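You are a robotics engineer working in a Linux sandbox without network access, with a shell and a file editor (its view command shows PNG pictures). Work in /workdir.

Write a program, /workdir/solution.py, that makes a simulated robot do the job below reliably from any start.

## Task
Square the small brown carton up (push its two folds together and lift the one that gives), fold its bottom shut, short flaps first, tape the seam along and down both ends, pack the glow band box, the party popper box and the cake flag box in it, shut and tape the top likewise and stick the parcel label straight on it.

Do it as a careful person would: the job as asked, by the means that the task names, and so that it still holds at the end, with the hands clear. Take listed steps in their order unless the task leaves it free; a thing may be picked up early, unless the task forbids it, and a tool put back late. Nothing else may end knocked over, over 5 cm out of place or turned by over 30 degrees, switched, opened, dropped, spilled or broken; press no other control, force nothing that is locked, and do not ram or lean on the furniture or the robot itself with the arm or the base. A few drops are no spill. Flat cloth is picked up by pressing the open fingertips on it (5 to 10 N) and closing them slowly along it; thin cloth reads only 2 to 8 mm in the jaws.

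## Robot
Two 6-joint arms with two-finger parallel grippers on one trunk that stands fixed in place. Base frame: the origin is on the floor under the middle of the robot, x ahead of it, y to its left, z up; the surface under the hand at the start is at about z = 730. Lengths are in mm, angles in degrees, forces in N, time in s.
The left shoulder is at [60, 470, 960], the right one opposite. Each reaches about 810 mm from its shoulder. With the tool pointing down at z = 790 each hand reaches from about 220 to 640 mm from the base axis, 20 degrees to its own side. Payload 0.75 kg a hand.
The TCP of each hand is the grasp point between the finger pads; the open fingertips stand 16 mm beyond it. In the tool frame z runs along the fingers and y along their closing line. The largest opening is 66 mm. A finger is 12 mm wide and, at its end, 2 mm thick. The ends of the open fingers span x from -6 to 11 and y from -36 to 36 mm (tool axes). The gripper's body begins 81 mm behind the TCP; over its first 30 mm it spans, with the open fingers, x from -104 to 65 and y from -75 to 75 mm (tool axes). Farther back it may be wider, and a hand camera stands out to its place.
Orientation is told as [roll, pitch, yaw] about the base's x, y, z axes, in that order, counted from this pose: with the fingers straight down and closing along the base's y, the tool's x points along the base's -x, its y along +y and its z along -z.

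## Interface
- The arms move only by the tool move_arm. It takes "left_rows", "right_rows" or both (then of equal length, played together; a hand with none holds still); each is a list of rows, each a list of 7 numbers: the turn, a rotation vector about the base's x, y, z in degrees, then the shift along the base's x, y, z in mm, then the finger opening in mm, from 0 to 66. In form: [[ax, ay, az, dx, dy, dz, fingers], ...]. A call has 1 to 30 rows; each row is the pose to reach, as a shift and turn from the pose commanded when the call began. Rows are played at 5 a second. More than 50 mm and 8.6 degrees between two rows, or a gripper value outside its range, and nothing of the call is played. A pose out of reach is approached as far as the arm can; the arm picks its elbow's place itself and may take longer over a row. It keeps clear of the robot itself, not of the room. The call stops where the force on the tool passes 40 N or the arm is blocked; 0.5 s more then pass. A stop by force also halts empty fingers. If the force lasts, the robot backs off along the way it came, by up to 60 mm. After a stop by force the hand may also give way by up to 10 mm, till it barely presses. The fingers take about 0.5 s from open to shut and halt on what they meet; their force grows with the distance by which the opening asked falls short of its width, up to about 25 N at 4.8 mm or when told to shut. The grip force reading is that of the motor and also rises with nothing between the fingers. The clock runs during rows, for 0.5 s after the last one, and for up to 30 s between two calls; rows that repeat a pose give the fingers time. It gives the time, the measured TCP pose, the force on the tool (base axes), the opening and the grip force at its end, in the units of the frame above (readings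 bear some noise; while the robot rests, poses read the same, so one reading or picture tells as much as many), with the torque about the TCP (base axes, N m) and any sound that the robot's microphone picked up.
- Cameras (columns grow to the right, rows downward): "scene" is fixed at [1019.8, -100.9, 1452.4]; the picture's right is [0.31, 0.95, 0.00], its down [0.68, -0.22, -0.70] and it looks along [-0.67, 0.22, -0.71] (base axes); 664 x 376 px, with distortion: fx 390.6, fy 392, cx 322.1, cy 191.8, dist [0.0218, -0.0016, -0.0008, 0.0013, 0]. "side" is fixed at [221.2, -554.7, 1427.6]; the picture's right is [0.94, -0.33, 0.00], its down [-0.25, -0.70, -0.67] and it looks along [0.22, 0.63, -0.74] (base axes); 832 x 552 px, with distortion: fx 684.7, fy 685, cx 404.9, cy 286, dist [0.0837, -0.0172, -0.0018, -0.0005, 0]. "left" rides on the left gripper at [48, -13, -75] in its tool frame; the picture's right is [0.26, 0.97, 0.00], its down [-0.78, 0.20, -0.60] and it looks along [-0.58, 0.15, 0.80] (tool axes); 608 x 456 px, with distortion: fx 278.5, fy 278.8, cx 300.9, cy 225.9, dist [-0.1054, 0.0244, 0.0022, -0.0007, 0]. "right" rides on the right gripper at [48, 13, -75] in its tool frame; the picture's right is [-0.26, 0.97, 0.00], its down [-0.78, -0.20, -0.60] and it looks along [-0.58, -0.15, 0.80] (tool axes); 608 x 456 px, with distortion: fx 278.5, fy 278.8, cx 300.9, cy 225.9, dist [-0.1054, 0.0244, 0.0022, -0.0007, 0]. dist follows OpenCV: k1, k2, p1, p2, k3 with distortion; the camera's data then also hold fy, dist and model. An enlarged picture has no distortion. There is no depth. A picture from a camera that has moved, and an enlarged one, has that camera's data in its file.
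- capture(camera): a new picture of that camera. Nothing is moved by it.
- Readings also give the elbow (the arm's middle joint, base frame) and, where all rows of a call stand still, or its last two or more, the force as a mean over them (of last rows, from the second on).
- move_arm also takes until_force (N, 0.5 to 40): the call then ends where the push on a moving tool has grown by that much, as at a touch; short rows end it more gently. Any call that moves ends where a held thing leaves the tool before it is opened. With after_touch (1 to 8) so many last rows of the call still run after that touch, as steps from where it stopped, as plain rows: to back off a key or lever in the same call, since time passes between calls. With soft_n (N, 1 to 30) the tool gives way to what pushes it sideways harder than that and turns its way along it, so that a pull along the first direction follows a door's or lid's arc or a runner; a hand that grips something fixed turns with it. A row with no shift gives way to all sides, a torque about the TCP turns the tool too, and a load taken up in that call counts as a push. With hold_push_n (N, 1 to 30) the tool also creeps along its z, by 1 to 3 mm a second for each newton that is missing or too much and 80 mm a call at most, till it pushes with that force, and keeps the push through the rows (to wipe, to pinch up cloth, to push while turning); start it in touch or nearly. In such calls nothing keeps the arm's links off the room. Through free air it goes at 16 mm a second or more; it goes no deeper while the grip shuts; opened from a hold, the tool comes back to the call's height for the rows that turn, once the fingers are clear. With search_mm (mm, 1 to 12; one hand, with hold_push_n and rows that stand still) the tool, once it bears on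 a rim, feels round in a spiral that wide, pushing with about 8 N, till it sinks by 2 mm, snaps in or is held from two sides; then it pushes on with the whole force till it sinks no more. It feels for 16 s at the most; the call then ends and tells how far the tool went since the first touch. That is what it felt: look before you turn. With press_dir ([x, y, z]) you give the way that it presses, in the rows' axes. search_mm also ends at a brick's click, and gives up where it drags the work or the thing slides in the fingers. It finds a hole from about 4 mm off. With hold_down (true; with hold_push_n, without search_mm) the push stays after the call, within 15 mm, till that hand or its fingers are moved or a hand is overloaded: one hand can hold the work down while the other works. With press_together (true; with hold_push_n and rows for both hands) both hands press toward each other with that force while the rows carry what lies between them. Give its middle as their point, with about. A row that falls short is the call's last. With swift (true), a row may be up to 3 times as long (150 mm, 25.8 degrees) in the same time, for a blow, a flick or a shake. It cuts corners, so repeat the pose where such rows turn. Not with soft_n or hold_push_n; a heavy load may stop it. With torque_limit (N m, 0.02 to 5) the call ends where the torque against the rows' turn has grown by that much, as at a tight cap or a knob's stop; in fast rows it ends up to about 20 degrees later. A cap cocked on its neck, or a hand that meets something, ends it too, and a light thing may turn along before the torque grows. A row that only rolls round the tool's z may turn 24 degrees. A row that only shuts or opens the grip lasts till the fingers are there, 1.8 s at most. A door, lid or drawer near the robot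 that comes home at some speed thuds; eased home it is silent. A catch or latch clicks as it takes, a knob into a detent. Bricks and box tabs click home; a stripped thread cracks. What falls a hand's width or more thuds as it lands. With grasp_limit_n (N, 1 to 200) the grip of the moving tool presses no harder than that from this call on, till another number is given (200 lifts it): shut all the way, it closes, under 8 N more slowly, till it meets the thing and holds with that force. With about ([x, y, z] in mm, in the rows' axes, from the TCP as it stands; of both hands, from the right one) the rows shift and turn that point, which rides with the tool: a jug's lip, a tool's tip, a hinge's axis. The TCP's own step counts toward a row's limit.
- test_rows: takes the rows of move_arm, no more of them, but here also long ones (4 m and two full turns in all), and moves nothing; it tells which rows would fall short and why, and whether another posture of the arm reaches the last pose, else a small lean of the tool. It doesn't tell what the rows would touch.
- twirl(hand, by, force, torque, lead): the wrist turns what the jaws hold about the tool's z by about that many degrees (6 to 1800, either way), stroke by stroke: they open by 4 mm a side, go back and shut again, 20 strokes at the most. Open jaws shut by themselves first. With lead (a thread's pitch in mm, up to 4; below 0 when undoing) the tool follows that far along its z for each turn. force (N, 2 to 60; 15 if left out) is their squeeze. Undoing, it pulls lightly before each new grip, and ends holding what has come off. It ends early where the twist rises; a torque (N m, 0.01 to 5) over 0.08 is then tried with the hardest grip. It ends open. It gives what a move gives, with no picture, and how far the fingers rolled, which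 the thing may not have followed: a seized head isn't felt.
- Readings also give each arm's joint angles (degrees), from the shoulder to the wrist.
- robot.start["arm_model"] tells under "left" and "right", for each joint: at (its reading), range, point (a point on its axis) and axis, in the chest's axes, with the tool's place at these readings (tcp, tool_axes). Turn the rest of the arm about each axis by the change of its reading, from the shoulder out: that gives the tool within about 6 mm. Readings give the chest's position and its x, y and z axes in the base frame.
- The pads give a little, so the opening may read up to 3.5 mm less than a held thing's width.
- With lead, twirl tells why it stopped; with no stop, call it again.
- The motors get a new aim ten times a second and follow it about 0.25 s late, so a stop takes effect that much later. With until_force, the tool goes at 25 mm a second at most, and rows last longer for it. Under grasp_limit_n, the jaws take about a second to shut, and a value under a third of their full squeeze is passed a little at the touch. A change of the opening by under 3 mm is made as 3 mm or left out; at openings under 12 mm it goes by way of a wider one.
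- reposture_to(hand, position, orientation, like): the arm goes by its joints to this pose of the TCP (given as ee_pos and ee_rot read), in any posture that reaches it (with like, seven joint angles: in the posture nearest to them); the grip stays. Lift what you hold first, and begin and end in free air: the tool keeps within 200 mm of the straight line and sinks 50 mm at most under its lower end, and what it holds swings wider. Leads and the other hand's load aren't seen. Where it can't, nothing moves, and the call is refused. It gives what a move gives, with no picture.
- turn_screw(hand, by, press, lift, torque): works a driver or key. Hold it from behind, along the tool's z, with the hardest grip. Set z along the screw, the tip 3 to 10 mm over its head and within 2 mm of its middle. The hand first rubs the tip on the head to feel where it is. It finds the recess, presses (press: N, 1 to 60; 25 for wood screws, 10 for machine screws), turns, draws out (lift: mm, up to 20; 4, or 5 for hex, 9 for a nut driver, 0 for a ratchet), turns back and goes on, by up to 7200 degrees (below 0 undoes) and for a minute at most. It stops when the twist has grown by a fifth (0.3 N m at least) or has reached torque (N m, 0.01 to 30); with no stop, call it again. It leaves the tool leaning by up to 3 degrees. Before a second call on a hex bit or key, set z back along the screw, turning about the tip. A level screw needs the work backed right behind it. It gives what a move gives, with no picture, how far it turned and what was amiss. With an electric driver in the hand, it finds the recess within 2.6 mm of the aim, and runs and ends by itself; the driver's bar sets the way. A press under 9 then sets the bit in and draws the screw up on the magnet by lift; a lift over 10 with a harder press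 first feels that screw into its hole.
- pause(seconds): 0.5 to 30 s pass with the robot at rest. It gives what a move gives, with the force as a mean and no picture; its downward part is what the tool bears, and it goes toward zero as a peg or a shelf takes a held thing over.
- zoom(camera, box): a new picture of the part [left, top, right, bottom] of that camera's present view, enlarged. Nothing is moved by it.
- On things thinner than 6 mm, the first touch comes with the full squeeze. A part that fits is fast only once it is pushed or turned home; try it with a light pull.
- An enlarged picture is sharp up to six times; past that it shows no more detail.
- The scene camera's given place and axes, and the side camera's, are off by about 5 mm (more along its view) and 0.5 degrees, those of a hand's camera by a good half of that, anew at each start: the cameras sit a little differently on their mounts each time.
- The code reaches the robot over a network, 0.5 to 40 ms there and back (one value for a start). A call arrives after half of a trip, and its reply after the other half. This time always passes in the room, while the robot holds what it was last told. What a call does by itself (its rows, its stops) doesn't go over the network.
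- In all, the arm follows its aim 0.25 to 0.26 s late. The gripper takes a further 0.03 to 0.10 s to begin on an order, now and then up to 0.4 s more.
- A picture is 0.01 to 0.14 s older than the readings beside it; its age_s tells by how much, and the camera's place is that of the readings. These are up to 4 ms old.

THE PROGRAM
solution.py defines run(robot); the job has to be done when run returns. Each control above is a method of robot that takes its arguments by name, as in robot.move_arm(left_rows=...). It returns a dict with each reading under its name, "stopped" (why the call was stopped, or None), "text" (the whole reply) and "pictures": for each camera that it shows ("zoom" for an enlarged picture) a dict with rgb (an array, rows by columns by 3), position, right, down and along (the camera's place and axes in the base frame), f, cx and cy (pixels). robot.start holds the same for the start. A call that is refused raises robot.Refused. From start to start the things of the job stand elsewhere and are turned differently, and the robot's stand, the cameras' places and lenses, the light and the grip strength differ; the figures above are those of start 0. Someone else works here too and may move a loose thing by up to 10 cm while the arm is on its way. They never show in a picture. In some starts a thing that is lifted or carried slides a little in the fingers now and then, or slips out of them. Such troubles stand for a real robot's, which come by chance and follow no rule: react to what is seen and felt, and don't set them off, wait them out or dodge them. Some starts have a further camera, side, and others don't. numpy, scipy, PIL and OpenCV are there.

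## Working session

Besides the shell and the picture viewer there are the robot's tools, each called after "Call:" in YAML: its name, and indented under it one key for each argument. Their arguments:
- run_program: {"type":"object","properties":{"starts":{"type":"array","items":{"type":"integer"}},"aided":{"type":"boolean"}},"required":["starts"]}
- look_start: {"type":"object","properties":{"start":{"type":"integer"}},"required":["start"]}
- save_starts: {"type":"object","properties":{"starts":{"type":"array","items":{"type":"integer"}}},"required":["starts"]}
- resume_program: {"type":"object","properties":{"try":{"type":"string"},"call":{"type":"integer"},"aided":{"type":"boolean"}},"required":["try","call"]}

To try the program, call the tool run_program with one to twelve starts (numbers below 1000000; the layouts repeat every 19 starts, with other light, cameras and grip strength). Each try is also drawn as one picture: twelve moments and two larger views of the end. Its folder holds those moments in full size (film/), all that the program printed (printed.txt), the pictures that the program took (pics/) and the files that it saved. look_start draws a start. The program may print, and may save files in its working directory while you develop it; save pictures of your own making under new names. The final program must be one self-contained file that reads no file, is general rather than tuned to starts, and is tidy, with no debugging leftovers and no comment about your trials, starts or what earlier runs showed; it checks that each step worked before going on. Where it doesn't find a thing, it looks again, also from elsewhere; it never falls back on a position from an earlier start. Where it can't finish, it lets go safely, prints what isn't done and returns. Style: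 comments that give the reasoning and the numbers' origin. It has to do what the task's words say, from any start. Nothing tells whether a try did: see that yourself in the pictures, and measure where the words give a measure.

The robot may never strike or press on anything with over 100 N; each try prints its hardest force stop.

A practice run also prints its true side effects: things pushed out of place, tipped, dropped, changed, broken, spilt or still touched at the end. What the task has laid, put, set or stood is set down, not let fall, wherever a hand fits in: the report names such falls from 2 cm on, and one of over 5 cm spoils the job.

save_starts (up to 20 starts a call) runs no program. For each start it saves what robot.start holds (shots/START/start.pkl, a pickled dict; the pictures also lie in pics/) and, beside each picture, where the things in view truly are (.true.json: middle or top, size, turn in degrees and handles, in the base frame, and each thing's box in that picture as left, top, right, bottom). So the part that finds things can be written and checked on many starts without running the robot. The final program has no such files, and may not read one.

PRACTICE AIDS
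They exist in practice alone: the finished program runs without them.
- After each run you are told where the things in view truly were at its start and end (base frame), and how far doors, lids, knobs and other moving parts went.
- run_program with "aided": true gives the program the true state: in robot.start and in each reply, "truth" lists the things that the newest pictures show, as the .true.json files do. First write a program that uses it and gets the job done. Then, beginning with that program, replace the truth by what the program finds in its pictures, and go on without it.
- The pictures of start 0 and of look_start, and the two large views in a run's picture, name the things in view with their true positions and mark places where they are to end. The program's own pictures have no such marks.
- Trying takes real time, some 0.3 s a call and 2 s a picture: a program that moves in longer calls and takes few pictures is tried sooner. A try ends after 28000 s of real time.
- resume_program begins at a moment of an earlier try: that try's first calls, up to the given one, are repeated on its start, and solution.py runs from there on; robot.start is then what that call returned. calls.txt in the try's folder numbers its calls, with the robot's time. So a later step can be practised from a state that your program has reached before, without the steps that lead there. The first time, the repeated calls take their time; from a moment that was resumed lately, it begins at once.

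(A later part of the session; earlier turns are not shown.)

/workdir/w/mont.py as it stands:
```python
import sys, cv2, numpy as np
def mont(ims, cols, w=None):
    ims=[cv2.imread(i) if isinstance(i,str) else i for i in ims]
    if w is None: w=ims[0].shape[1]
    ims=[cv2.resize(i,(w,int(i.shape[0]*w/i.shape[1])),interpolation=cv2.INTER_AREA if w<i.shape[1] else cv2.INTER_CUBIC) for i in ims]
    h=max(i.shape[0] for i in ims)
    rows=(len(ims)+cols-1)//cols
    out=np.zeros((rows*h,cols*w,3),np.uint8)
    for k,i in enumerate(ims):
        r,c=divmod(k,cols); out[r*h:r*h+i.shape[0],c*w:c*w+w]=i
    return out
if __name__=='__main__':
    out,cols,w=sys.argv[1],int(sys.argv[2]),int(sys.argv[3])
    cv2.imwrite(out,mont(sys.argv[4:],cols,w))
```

View /workdir/w/m1.png

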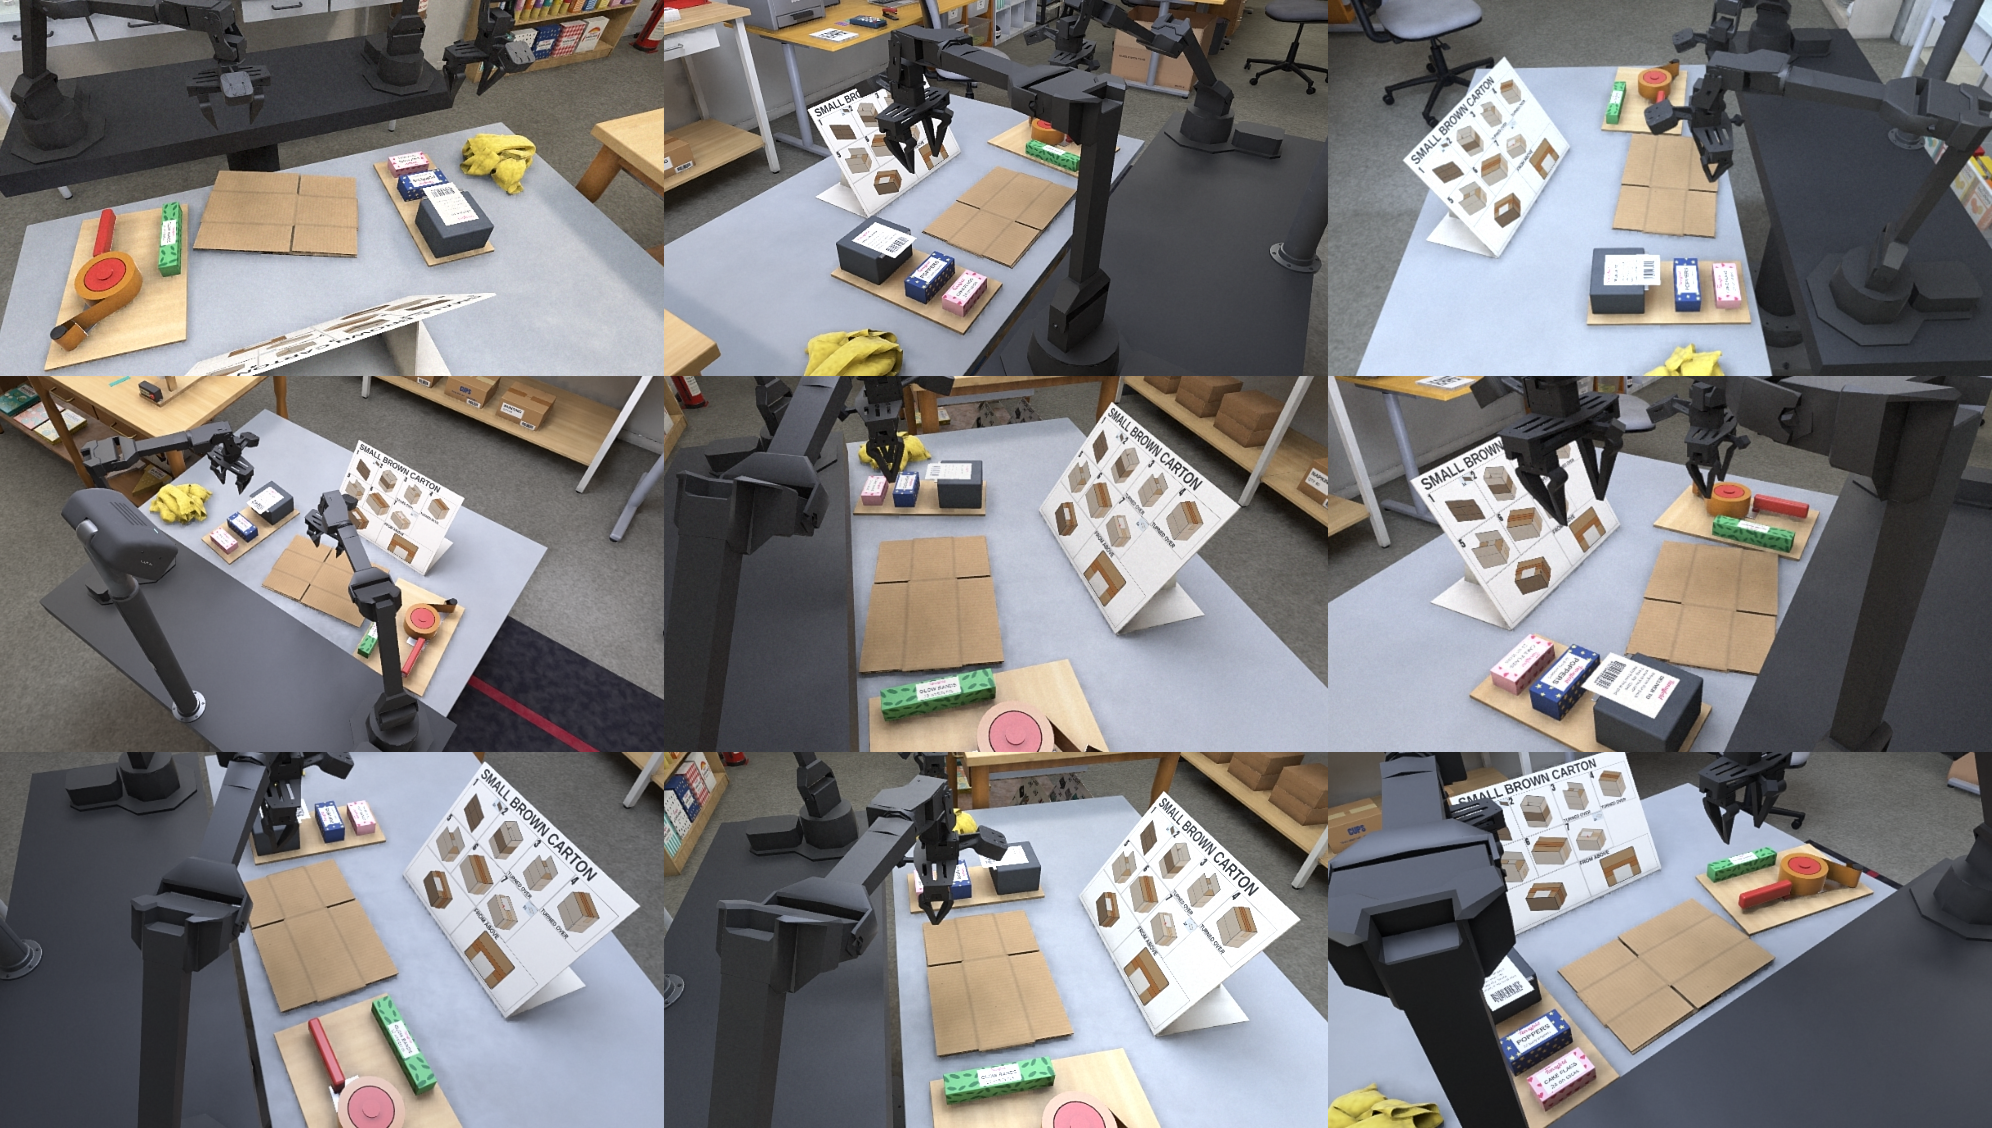

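View /workdir/w/m2.png

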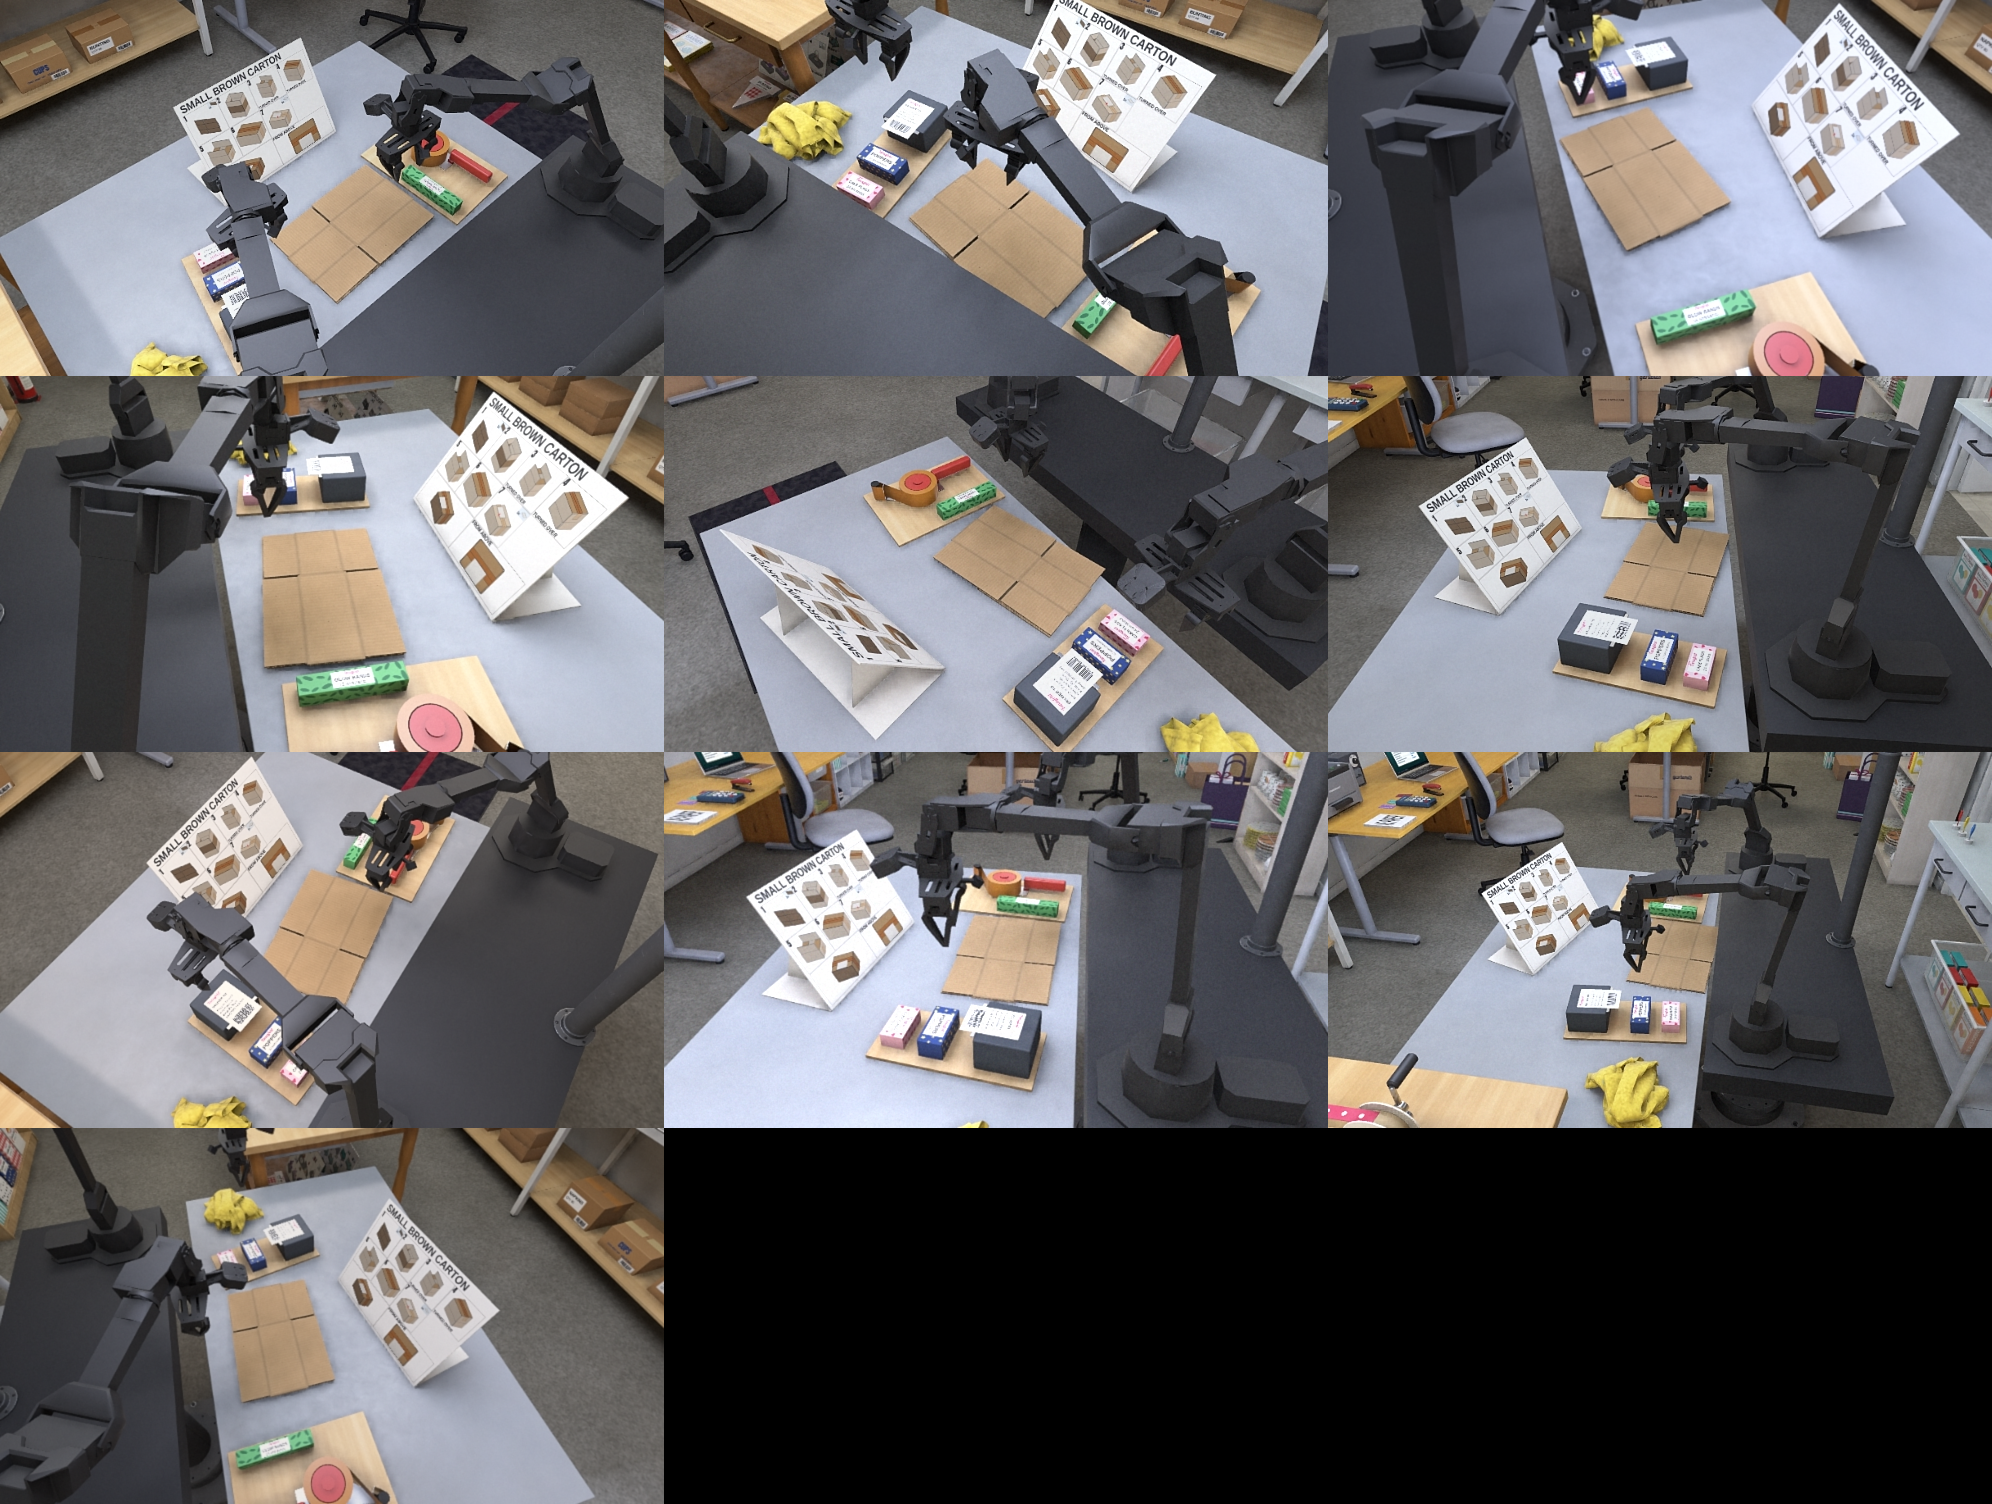

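```bash
cd /workdir; cat > solution.py <<'E'
import numpy as np, json
def run(robot):
    s=robot.start
    print([k for k in s.keys()])
    print(json.dumps(s['truth']))
    print([m for m in dir(robot) if not m.startswith('_')])
    r=robot.zoom(camera='scene',box=[370,20,600,260]); print(r['text']); print({k:v for k,v in r['pictures']['zoom'].items() if k!='rgb'}, r['pictures']['zoom']['rgb'].shape)
    r=robot.zoom(camera='scene',box=[410,40,530,140])
    r=robot.zoom(camera='scene',box=[370,100,490,230])
    r=robot.zoom(camera='scene',box=[470,70,590,180])
    r=robot.zoom(camera='scene',box=[180,40,340,150])
    r=robot.move_arm(right_rows=[[0,0,0,0,-40*(i+1),0,66] for i in range(7)])
    print(r['text'], r['pictures'].keys())
    print(json.dumps(r['truth']))
    r=robot.capture(camera='right')
    print(r['text'], r['pictures'].keys())
    print(json.dumps(r['truth']))
E
```

```text
(no output)
```

Call:
run_program:
  starts: [4]
  aided: true

```text
start 4: the program ran to its end; ended at 2 s after 7 calls; force stops 0; side effects: none; picture: runs/002_start4/film.png
truly, at the start (base frame, mm): small brown carton middle [342.0, 74.0, 732.0], turned -99.0 degrees; glow band box middle [302.0, -245.0, 757.0], turned -2.0 degrees; small brown carton inside top [298.0, 81.0, 808.0], turned -99.0 degrees; party popper box middle [323.0, 374.0, 760.0], turned -105.0 degrees; cake flag box middle [241.0, 397.0, 755.0], turned -105.0 degrees; parcel label middle [434.0, 344.0, 814.0], turned -105.0 degrees; small brown carton back wall middle [317.0, -74.0, 741.0], turned to 178.0 degrees (shut 90.0, open 0.0); label feeder middle [459.0, 337.0, 776.0], turned -105.0 degrees; small brown carton back bottom flap middle [230.0, -60.0, 741.0],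 turned to 0.0 degrees (shut 90.0, open 0.0); small brown carton front bottom flap middle [254.0, 88.0, 732.0], turned to 0.0 degrees (shut 90.0, open 0.0); small brown carton left wall middle [348.0, 108.0, 738.0], turned to 2.0 degrees (shut 90.0, open 0.0); small brown carton left bottom flap middle [264.0, 122.0, 738.0], turned to 0.0 degrees (shut 90.0, open 0.0); small brown carton right wall middle [312.0, -109.0, 734.0], turned to 2.0 degrees (shut 90.0, open 0.0); order board middle [361.0, 364.0, 734.0], turned -105.0 degrees; small brown carton right bottom flap middle [228.0, -95.0, 734.0], turned to -0.0 degrees (shut 90.0, open 0.0); small brown carton back top flap middle [405.0, -89.0, 741.0], turned to 0.0 degrees (shut 90.0, open 0.0)
truly, at the end (base frame, mm): small brown carton middle [342.0, 74.0, 732.0], turned -99.0 degrees; glow band box middle [302.0, -245.0, 757.0], turned -2.0 degrees; small brown carton inside top [298.0, 81.0, 808.0], turned -99.0 degrees; party popper box middle [323.0, 374.0, 760.0], turned -105.0 degrees; cake flag box middle [241.0, 397.0, 755.0], turned -105.0 degrees; parcel label middle [434.0, 344.0, 814.0], turned -105.0 degrees; red tape gun middle [357.0, -366.0, 768.0], turned -2.0 degrees; label feeder middle [459.0, 337.0, 776.0], turned -105.0 degrees; tape gun board middle [360.0, -336.0, 734.0], turned -92.0 degrees; order board middle [361.0, 364.0, 734.0], turned -105.0 degrees; small brown carton right wall middle [312.0, -109.0, 734.0], turned to 2.0 degrees (shut 90.0, open 0.0); small brown carton right top flap middle [395.0, -123.0, 734.0], turned to -0.0 degrees (shut 90.0, open 0.0); small brown carton back wall middle [317.0, -74.0, 741.0], turned to 178.0 degrees (shut 90.0, open 0.0); small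 brown carton right bottom flap middle [228.0, -95.0, 734.0], turned to -0.0 degrees (shut 90.0, open 0.0); small brown carton back top flap middle [405.0, -89.0, 741.0], turned to 0.0 degrees (shut 90.0, open 0.0); small brown carton back bottom flap middle [230.0, -60.0, 741.0], turned to 0.0 degrees (shut 90.0, open 0.0)
truly, parts that move: small brown carton back wall turns from 90 (shut) to 0 (open) degrees: 178 at the start, 178 to 178 on the way, 178 at the end; small brown carton back bottom flap turns from 90 (shut) to 0 (open) degrees: 0 at the start, 0 to 0 on the way, 0 at the end; small brown carton front bottom flap turns from 90 (shut) to 0 (open) degrees: 0 at the start, 0 to 0 on the way, 0 at the end; small brown carton left wall turns from 90 (shut) to 0 (open) degrees: 2 at the start, 2 to 2 on the way, 2 at the end; small brown carton left bottom flap turns from 90 (shut) to 0 (open) degrees: 0 at the start, 0 to 0 on the way, 0 at the end; small brown carton right wall turns from 90 (shut) to 0 (open) degrees: 2 at the start, 2 to 2 on the way, 2 at the end; small brown carton right bottom flap turns from 90 (shut) to 0 (open) degrees: -0 at the start, -0 to -0 on the way, -0 at the end; small brown carton back top flap turns from 90 (shut) to 0 (open) degrees: 0 at the start, 0 to 0 on the way, 0 at the end
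739.0, 775.0]}, {"name": "small brown carton inside", "top": [298.0, 81.0, 808.0], "size": [208.0, 138.0], "yaw": -99.0}, {"name": "party popper box", "centre": [323.0, 374.0, 760.0], "size": [110.0, 52.0, 42.0], "yaw": -105.0, "tilt": 0, "foot_top_z": [739.0, 781.0]}, {"name": "cake flag box", "centre": [241.0, 397.0, 755.0], "size": [95.0, 50.0, 32.0], "yaw": -105.0, "tilt": 0, "foot_top_z": [739.0, 771.0]}, {"name": "parcel label", "centre": [434.0, 344.0, 814.0], "size": [76.0, 114.0, 0.0], "yaw": -105.0, "tilt": 0, "foot_top_z": [813.0, 815.0]}, {"name": "red tape gun", "centre": [357.0, -366.0, 768.0], "size": [307.0, 125.0, 58.0], "yaw": -2.0, "tilt": 0, "foot_top_z": [739.0, 797.0], "handles": [[263.0, -380.0, 768.0]]}, {"name": "label feeder", "centre": [459.0, 337.0, 776.0], "size": [120.0, 118.0, 75.0], "yaw": -105.0, "tilt": 0, "foot_top_z": [739.0, 814.0]}, {"name": "tape gun board", "centre": [360.0, -336.0, 734.0], "size": [240.0, 350.0, 9.0], "yaw": -92.0, "tilt": 0, "foot_top_z": [730.0, 739.0]}, {"name": "order board", "centre": [361.0, 364.0, 734.0], "size": [160.0, 340.0, 9.0], "yaw": -105.0, "tilt": 0, "foot_top_z": [730.0, 739.0]}, {"name": "small brown carton right wall", "centre": [312.0, -109.0, 734.0], "moves": "turns", "axis": [-0.99, 0.16, 0.0], "pivot": [324.0, -35.0, 733.0], "now": 2.0, "shut_open": [90.0, 0.0]}, {"name": "small brown carton right top flap", "centre": [395.0, -123.0, 734.0], "handles": [[425.0, -127.0, 734.0]], "moves": "turns", "axis": [-0.16, -0.99, 0.03], "pivot": [358.0, -116.0, 734.0], "now": -0.0, "shut_open": [90.0, 0.0]}, {"name": "small brown carton back wall", "centre": [317.0, -74.0, 741.0], "moves": "turns", "axis": [-0.99, 0.16, 0.0], "pivot": [299.0, -183.0, 739.0], "now": 178.0, "shut_open": [90.0, 0.0]}, {"name":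 "small brown carton right bottom flap", "centre": [228.0, -95.0, 734.0], "handles": [[202.0, -66.0, 734.0]], "moves": "turns", "axis": [0.16, 0.99, -0.03], "pivot": [266.0, -101.0, 734.0], "now": -0.0, "shut_open": [90.0, 0.0]}, {"name": "small brown carton back top flap", "centre": [405.0, -89.0, 741.0], "handles": [[434.0, -93.0, 741.0]], "moves": "turns", "axis": [0.16, 0.99, 0.0], "pivot": [367.0, -82.0, 741.0], "now": 0.0, "shut_open": [90.0, 0.0]}, {"name": "small brown carton back bottom flap", "centre": [230.0, -60.0, 741.0], "handles": [[195.0, -90.0, 741.0]], "moves": "turns", "axis": [-0.16, -0.99, 0.0], "pivot": [267.0, -66.0, 741.0], "now": 0.0, "shut_open": [90.0, 0.0]}]
```

```bash
cd /workdir; ls -R runs | head -60; cat runs/002_start4/calls.txt; cut -c1-600 runs/002_start4/printed.txt | head -80
```

```text
runs:
002_start4

runs/002_start4:
calls.txt
film
film.png
pics
printed.txt
solution.py

runs/002_start4/film:
00_0s.png
01_0s.png
02_0s.png
03_0s.png
04_0s.png
05_0s.png
06_2s.png
07_2s.png
08_2s.png
09_2s.png
10_2s.png
11_2s.png

runs/002_start4/pics:
000_left.json
000_left.png
000_right.json
000_right.png
000_scene.json
000_scene.png
000_side.json
000_side.png
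001_zoom.json
001_zoom.png
002_zoom.json
002_zoom.png
003_zoom.json
003_zoom.png
004_zoom.json
004_zoom.png
005_zoom.json
005_zoom.png
007_right.json
007_right.png
1 0.1 s zoom
2 0.1 s zoom
3 0.1 s zoom
4 0.1 s zoom
5 0.1 s zoom
6 2.0 s move_arm
7 2.0 s capture
['stopped', 'text', 'clock', 'left_ee_pos', 'left_ee_rot', 'left_contact_force', 'left_moment', 'left_width', 'left_gripper_force', 'left_joint angles', 'left_elbow', 'right_ee_pos', 'right_ee_rot', 'right_contact_force', 'right_moment', 'right_width', 'right_gripper_force', 'right_joint angles', 'right_elbow', 'chest position', 'chest axes', 'truth', 'pictures', 'arm_model']
[{"name": "small brown carton", "centre": [342.0, 74.0, 732.0], "size": [220.0, 101.0, 4.0], "yaw": -99.0, "tilt": 0, "foot_top_z": [730.0, 733.0]}, {"name": "glow band box", "centre": [302.0, -245.0, 757.0], "size": [180.0, 36.0, 36.0], "yaw": -2.0, "tilt": 0, "foot_top_z": [739.0, 775.0]}, {"name": "small brown carton inside", "top": [298.0, 81.0, 808.0], "size": [208.0, 138.0], "yaw": -99.0}, {"name": "party popper box", "centre": [323.0, 374.0, 760.0], "size": [110.0, 52.0, 42.0], "yaw": -105.0, "tilt": 0, "foot_top_z": [739.0, 781.0]}, {"name": "cake flag box", "centre": [241.0, 397.0, 75
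['Refused', 'start']
1.58 times; it has an f, cx and cy of its own
{'position': array([ 288.2, -617.7, 1371.1]), 'right': array([ 0.9686, -0.2485,  0.    ]), 'down': array([-0.167 , -0.6508, -0.7407]), 'along': array([ 0.1841,  0.7175, -0.6718]), 'f': 669.5, 'cx': 127.6, 'cy': 269.2, 'age_s': 0.047} (377, 664, 3)
clock: 2.0
left_ee_pos: [332.0, 324.2, 1054.6]
left_ee_rot: [0.3, 0.5, -0.2]
left_contact_force: [0.6, -0.3, 0.8]
left_moment: [-0.01, 0.02, -0.01]
left_width: 66.0
left_gripper_force: 0.1
left_joint angles: [28.2, -9.2, 0.0, 101.4, 0.0, 88.5, 28.0]
left_elbow: [69.9, 465.0, 1266.0]
right_ee_pos: [291.9, -273.7, 1040.9]
right_ee_rot: [-0.6, 0.9, 0.1]
right_contact_force: [6.3, 6.2, 4.0]
right_moment: [-0.2, 0.23, -0.02]
right_width: 66.0
right_gripper_force: 0.1
right_joint angles: [40.1, -9.6, 0.0, 104.4, 0.1, 86.3, 40.0]
right_elbow: [66.9, -463.9, 1266.1]
right joints allow a turn about the tool's z of: [130.0, -210.0]
chest position: [-0.0, 0.3, 959.8]
chest axes: [[1.0, 0.0, 0.0], [0.0, 1.0, 0.0], [0.0, 0.0, 1.0]] dict_keys([])
[{"name": "small brown carton", "centre": [342.0, 74.0, 732.0], "size": [220.0, 101.0, 4.0], "yaw": -99.0, "tilt": 0, "foot_top_z": [730.0, 733.0]}, {"name": "glow band box", "centre": [302.0, -245.0, 757.0], "size": [180.0, 36.0, 36.0], "yaw": -2.0, "tilt": 0, "foot_top_z": [739.0, 775.0]}, {"name": "small brown carton inside", "top": [298.0, 81.0, 808.0], "size": [208.0, 138.0], "yaw": -99.0}, {"name": "party popper box", "centre": [323.0, 374.0, 760.0], "size": [110.0, 52.0, 42.0], "yaw": -105.0, "tilt": 0, "foot_top_z": [739.0, 781.0]}, {"name": "cake flag box", "centre": [241.0, 397.0, 75
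taken dict_keys(['right'])
[{"name": "small brown carton", "centre": [342.0, 74.0, 732.0], "size": [220.0, 101.0, 4.0], "yaw": -99.0, "tilt": 0, "foot_top_z": [730.0, 733.0]}, {"name": "glow band box", "centre": [302.0, -245.0, 757.0], "size": [180.0, 36.0, 36.0], "yaw": -2.0, "tilt": 0, "foot_top_z": [739.0, 775.0]}, {"name": "small brown carton inside", "top": [298.0, 81.0, 808.0], "size": [208.0, 138.0], "yaw": -99.0}, {"name": "party popper box", "centre": [323.0, 374.0, 760.0], "size": [110.0, 52.0, 42.0], "yaw": -105.0, "tilt": 0, "foot_top_z": [739.0, 781.0]}, {"name": "cake flag box", "centre": [241.0, 397.0, 75
```

```bash
cd /workdir; python3 w/mont.py w/m1.png 3 664 runs/002_start4/pics/00[1-5]_zoom.png runs/002_start4/pics/007_right.png; cat runs/002_start4/pics/001_zoom.json; python3 -c "
import cv2,glob
for f in sorted(glob.glob('runs/002_start4/pics/*.png')+glob.glob('runs/002_start4/film/*.png')): print(f,cv2.imread(f).shape)"
```

```text
{"position": [288.2, -617.7, 1371.1], "right": [0.9686, -0.2485, 0.0], "down": [-0.167, -0.6508, -0.7407], "along": [0.1841, 0.7175, -0.6718], "f": 669.5, "cx": 127.6, "cy": 269.2, "age_s": 0.047}runs/002_start4/film/00_0s.png (400, 640, 3)
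runs/002_start4/film/01_0s.png (400, 640, 3)
runs/002_start4/film/02_0s.png (400, 640, 3)
runs/002_start4/film/03_0s.png (400, 640, 3)
runs/002_start4/film/04_0s.png (400, 640, 3)
runs/002_start4/film/05_0s.png (400, 640, 3)
runs/002_start4/film/06_2s.png (400, 640, 3)
runs/002_start4/film/07_2s.png (400, 640, 3)
runs/002_start4/film/08_2s.png (400, 640, 3)
runs/002_start4/film/09_2s.png (400, 640, 3)
runs/002_start4/film/10_2s.png (400, 640, 3)
runs/002_start4/film/11_2s.png (400, 640, 3)
runs/002_start4/pics/000_left.png (456, 608, 3)
runs/002_start4/pics/000_right.png (456, 608, 3)
runs/002_start4/pics/000_scene.png (376, 664, 3)
runs/002_start4/pics/000_side.png (552, 832, 3)
runs/002_start4/pics/001_zoom.png (377, 664, 3)
runs/002_start4/pics/002_zoom.png (377, 664, 3)
runs/002_start4/pics/003_zoom.png (377, 664, 3)
runs/002_start4/pics/004_zoom.png (377, 664, 3)
runs/002_start4/pics/005_zoom.png (377, 664, 3)
runs/002_start4/pics/007_right.png (456, 608, 3)
```

View /workdir/w/m1.png

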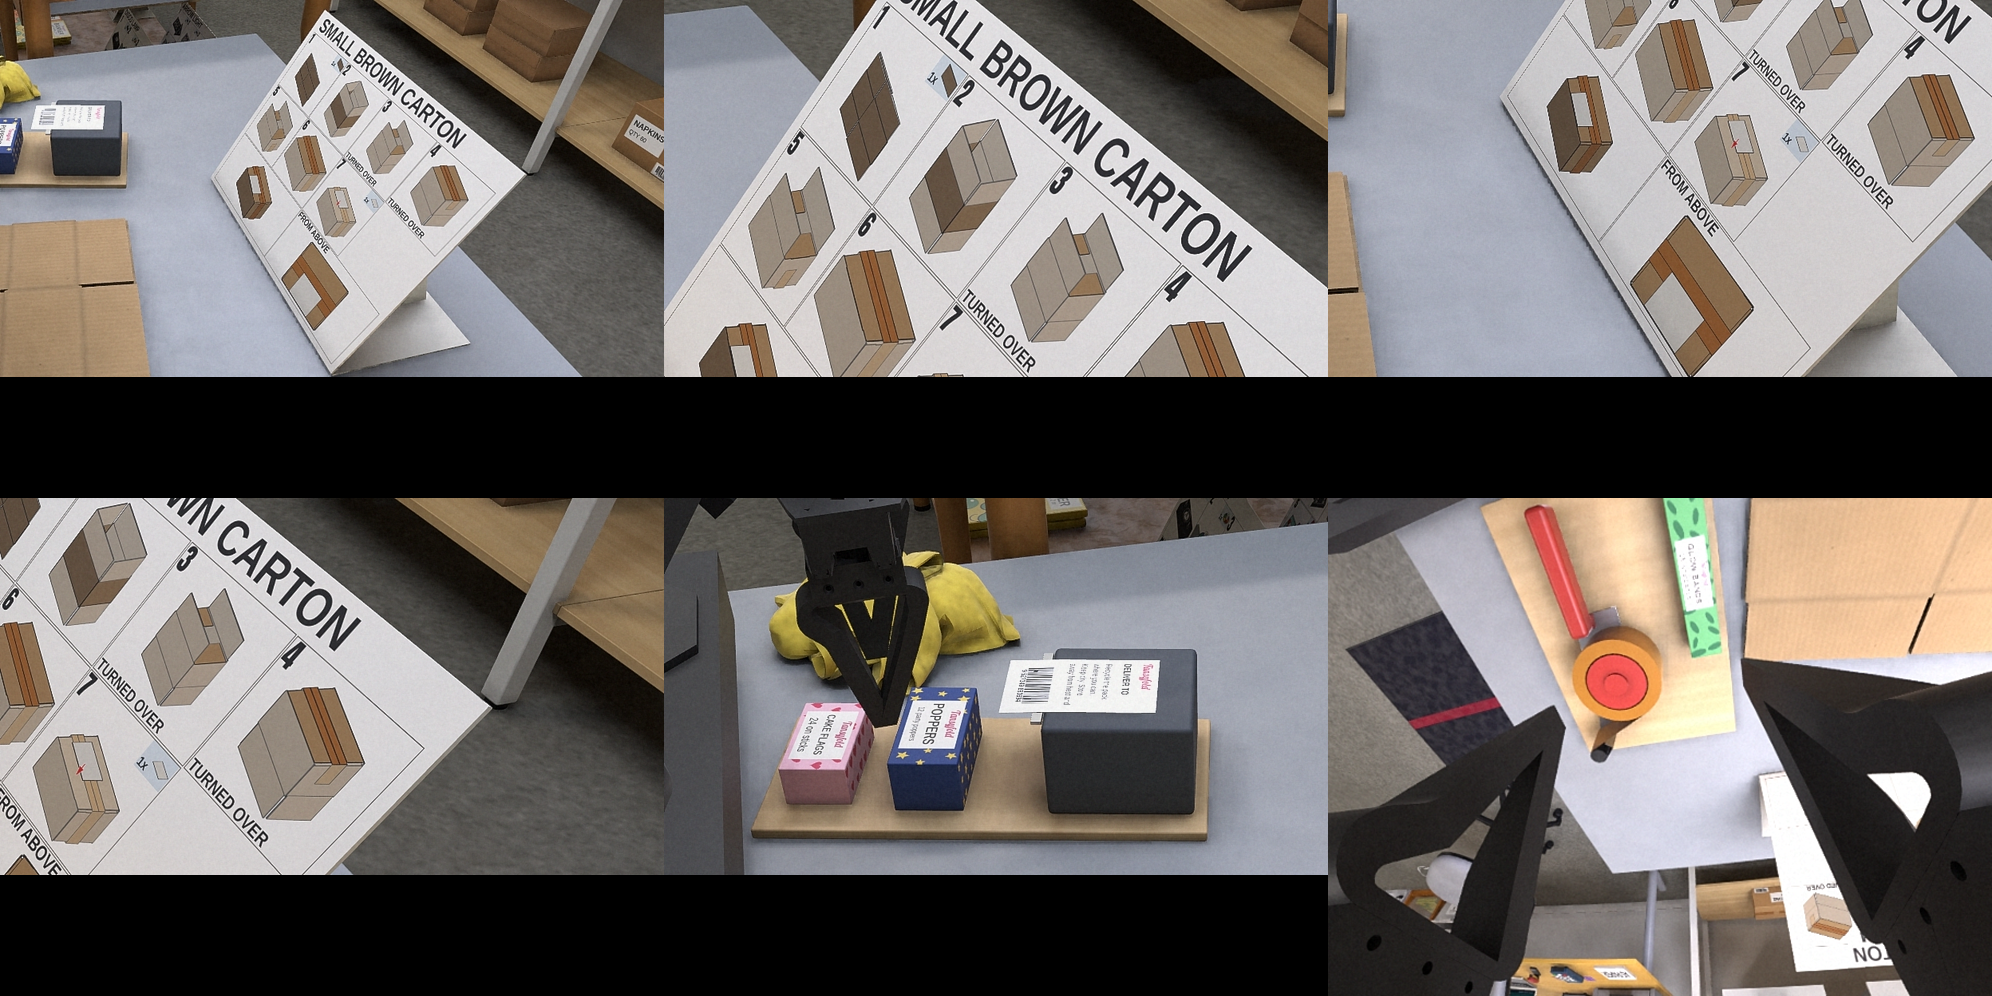

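View /workdir/runs/002_start4/film.png

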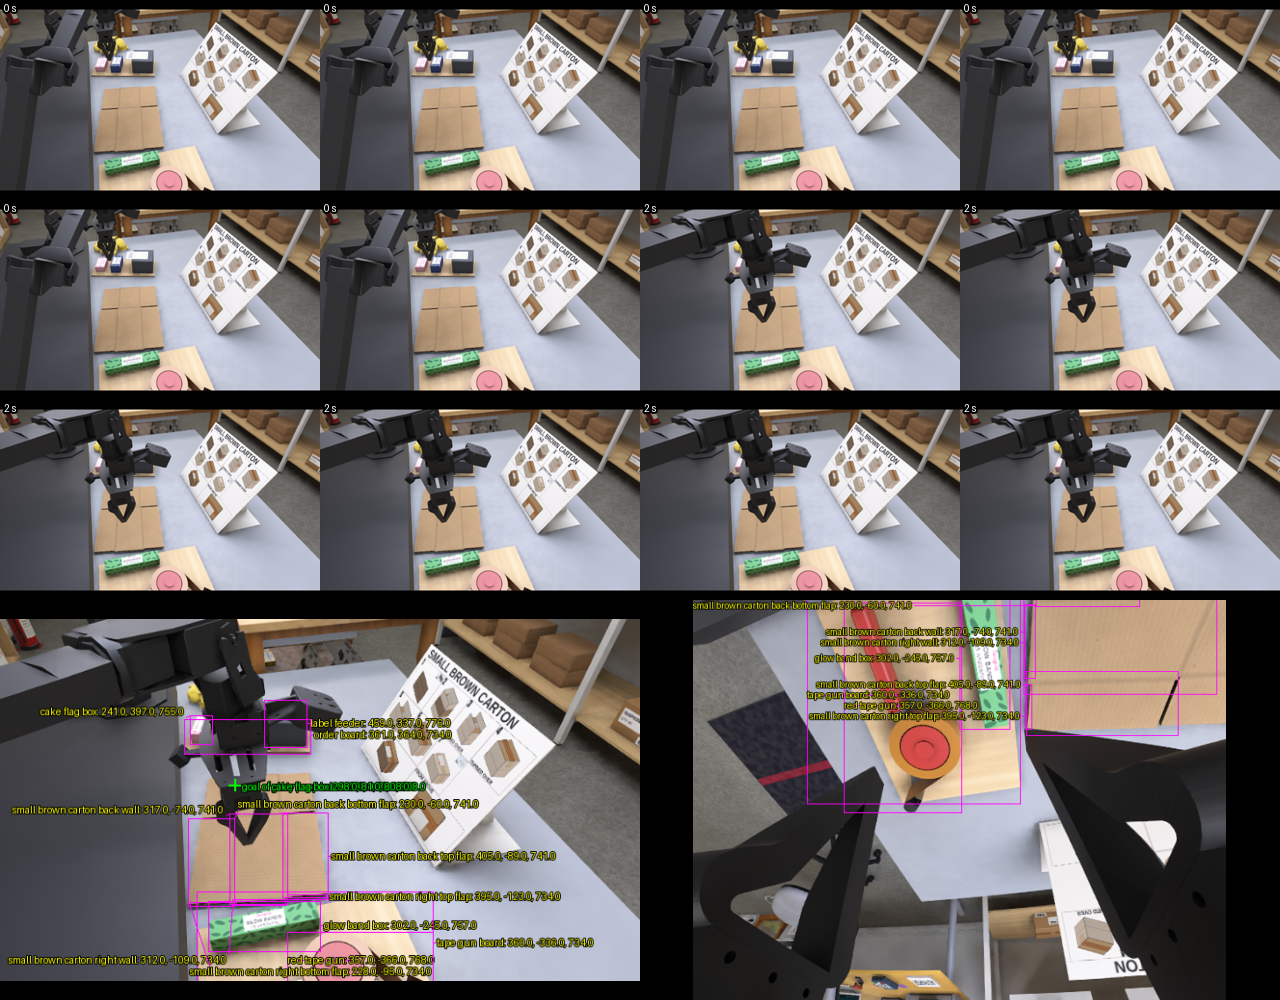

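```bash
cd /workdir
cat > w/base.py <<'E'
import numpy as np, json, cv2, pickle, os, sys
from scipy.spatial.transform import Rotation as Rot
R0=np.diag([-1.,1,-1])
def rpy2R(r): return Rot.from_euler('xyz',r,degrees=True).as_matrix()@R0
def R2rpy(R): return Rot.from_matrix(R@R0).as_euler('xyz',degrees=True)
def rv(R): return Rot.from_matrix(R).as_rotvec(degrees=True)
def Rv(v): return Rot.from_rotvec(np.asarray(v,float),degrees=True).as_matrix()
def unit(v): v=np.asarray(v,float); return v/np.linalg.norm(v)
def frame(z,y=None,x=None):
    z=unit(z)
    if y is not None:
        y=np.asarray(y,float); y=unit(y-z*(y@z)); x=np.cross(y,z)
    else:
        x=np.asarray(x,float); x=unit(x-z*(x@z)); y=np.cross(z,x)
    return np.column_stack([x,y,z])
def F(v,n=1): return np.round(np.asarray(v,float),n).tolist()
class Bot:
    def __init__(s,robot):
        s.r=robot; s.last=robot.start; s.n=0
        s.cmd={h:[s.pos(h),s.rot(h)] for h in('left','right')}
        s.grip={h:s.last[h+'_width'] for h in('left','right')}
    def pos(s,h): return np.array(s.last[h+'_ee_pos'],float)
    def rot(s,h): return rpy2R(s.last[h+'_ee_rot'])
    def force(s,h): return np.array(s.last[h+'_contact_force'],float)
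    def show(s,tag='',hs=('left','right')):
        L=s.last
        for h in hs: print(f"#{s.n} {tag} t={L['clock']} {h[0]} p={L[h+'_ee_pos']} r={L[h+'_ee_rot']} e={F(s.pos(h)-s.cmd[h][0])} F={L[h+'_contact_force']} w={L[h+'_width']} g={L[h+'_gripper_force']} q={F(L[h+'_joint angles'],0)}")
        if L['stopped']: print('   STOP',L['stopped'])
    def path(s,way,step=40,turn=8,**kw):
        """way: list of dicts hand->(p,R,g)"""
        cur={h:(s.cmd[h][0],s.cmd[h][1],s.grip[h]) for h in s.cmd}
        hands=[h for h in cur if any(h in w for w in way)]
        seq=[]
        for w in way:
            nx={h:tuple(c if v is None else v for v,c in zip(w.get(h,(None,)*3),cur[h])) for h in cur}
            n=max([1]+[int(np.ceil(max(np.linalg.norm(np.array(nx[h][0])-cur[h][0])/step,np.linalg.norm(rv(nx[h][1]@cur[h][1].T))/turn))) for h in hands])
            for i in range(1,n+1):
                t=i/n
                seq.append({h:(cur[h][0]+t*(np.array(nx[h][0])-cur[h][0]),Rv(t*rv(nx[h][1]@cur[h][1].T))@cur[h][1],cur[h][2]+t*(nx[h][2]-cur[h][2])) for h in hands})
            cur={h:(np.array(nx[h][0],float),nx[h][1],nx[h][2]) for h in cur}
        for k in range(0,len(seq),30):
            ch=seq[k:k+30]
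            args={h+'_rows':[[*map(float,rv(c[h][1]@s.cmd[h][1].T)),*map(float,c[h][0]-s.cmd[h][0]),float(c[h][2])] for c in ch] for h in hands}
            s.last=s.r.move_arm(**args,**kw); s.n+=1
            for h in hands:
                s.cmd[h]=[ch[-1][h][0],ch[-1][h][1]]; s.grip[h]=ch[-1][h][2]
            if s.last['stopped']:
                for h in hands: s.cmd[h]=[s.pos(h),s.rot(h)]
                return False
        return True
    def go(s,h,p=None,R=None,g=None,**kw): return s.path([{h:(p,R,g)}],**kw)
    def cap(s,c): s.n+=1; s.pic=s.r.capture(camera=c); return s.pic['pictures'][c]
    def zoom(s,c,box): s.n+=1; s.pic=s.r.zoom(camera=c,box=[int(b) for b in box]); return s.pic['pictures']['zoom']
    def truth(s,name,src=None):
        for t in (src or s.last)['truth']:
            if t['name']==name: return t
def project(cam,P):
    P=np.atleast_2d(P)-np.array(cam['position']); z=P@np.array(cam['along']); x=P@np.array(cam['right'])/z; y=P@np.array(cam['down'])/z
    if 'dist' in cam:
        k1,k2,p1,p2,k3=cam['dist']; r=x*x+y*y; d=1+k1*r+k2*r*r+k3*r**3
        x,y=x*d+2*p1*x*y+p2*(r+2*x*x),y*d+p1*(r+2*y*y)+2*p2*x*y
    return np.column_stack([cam['f']*x+cam['cx'],cam.get('fy',cam['f'])*y+cam['cy']])
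def zoom_at(b,c,P,r,cam=None):
    cam=cam or b.r.start['pictures'][c]
    u=project(cam,P)[0]; d=(np.array(P)-cam['position'])@cam['along']; k=r*cam['f']/d
    H,W=cam['rgb'].shape[:2]
    return b.zoom(c,[max(0,u[0]-k),max(0,u[1]-k*H/W),min(W,u[0]+k),min(H,u[1]+k*H/W)])
def look_R(h,eye,target,up):
    """tool pose that puts the hand camera at eye looking at target"""
    sg=1 if h=='left' else -1
    Rc=np.array([[0.26*sg,0.97,0],[-0.78,0.2*sg,-0.6],[-0.58,0.15*sg,0.8]]).T
    U,_,V=np.linalg.svd(Rc); Rc=U@V
    W=frame(np.array(target,float)-eye,y=-np.array(up,float)); R=W@Rc.T
    return np.array(eye)-R@np.array([48,-13*sg,-75]),R
E
cat > w/e1.py <<'E'
def run(robot):
    print(os.getcwd(), os.listdir('.'), os.path.exists('/workdir/w/base.py'))
    b=Bot(robot)
    for c in ('scene','side'):
        if c in robot.start['pictures']: print(c, robot.start['pictures'][c]['position'])
    G=np.array([460,-365,768.])
    zoom_at(b,'scene',G,200)
    zoom_at(b,'scene',G+[110,0,0],90)
    zoom_at(b,'scene',G+[-20,0,0],90)
    for p,r in [([430,-370,900],[0,15,0]),([560,-370,900],[0,35,0]),([480,-500,860],[25,0,75]),([480,-250,880],[-15,0,-75])]:
        b.go('right',[p[0],p[1],990]); b.go('right',None,rpy2R(r)); b.go('right',p); b.show('v',['right']); b.cap('right'); print(b.truth('red tape gun',b.pic))
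        b.zoom('right',[150,0,450,225])
        b.go('right',[p[0],p[1],990])
    b.go('right',[430,-100,1000],rpy2R([0,-30,0])); b.cap('right')
    b.zoom('right',[200,60,420,225])
E
cat w/base.py w/e1.py > solution.py
```

```text
(no output)
```

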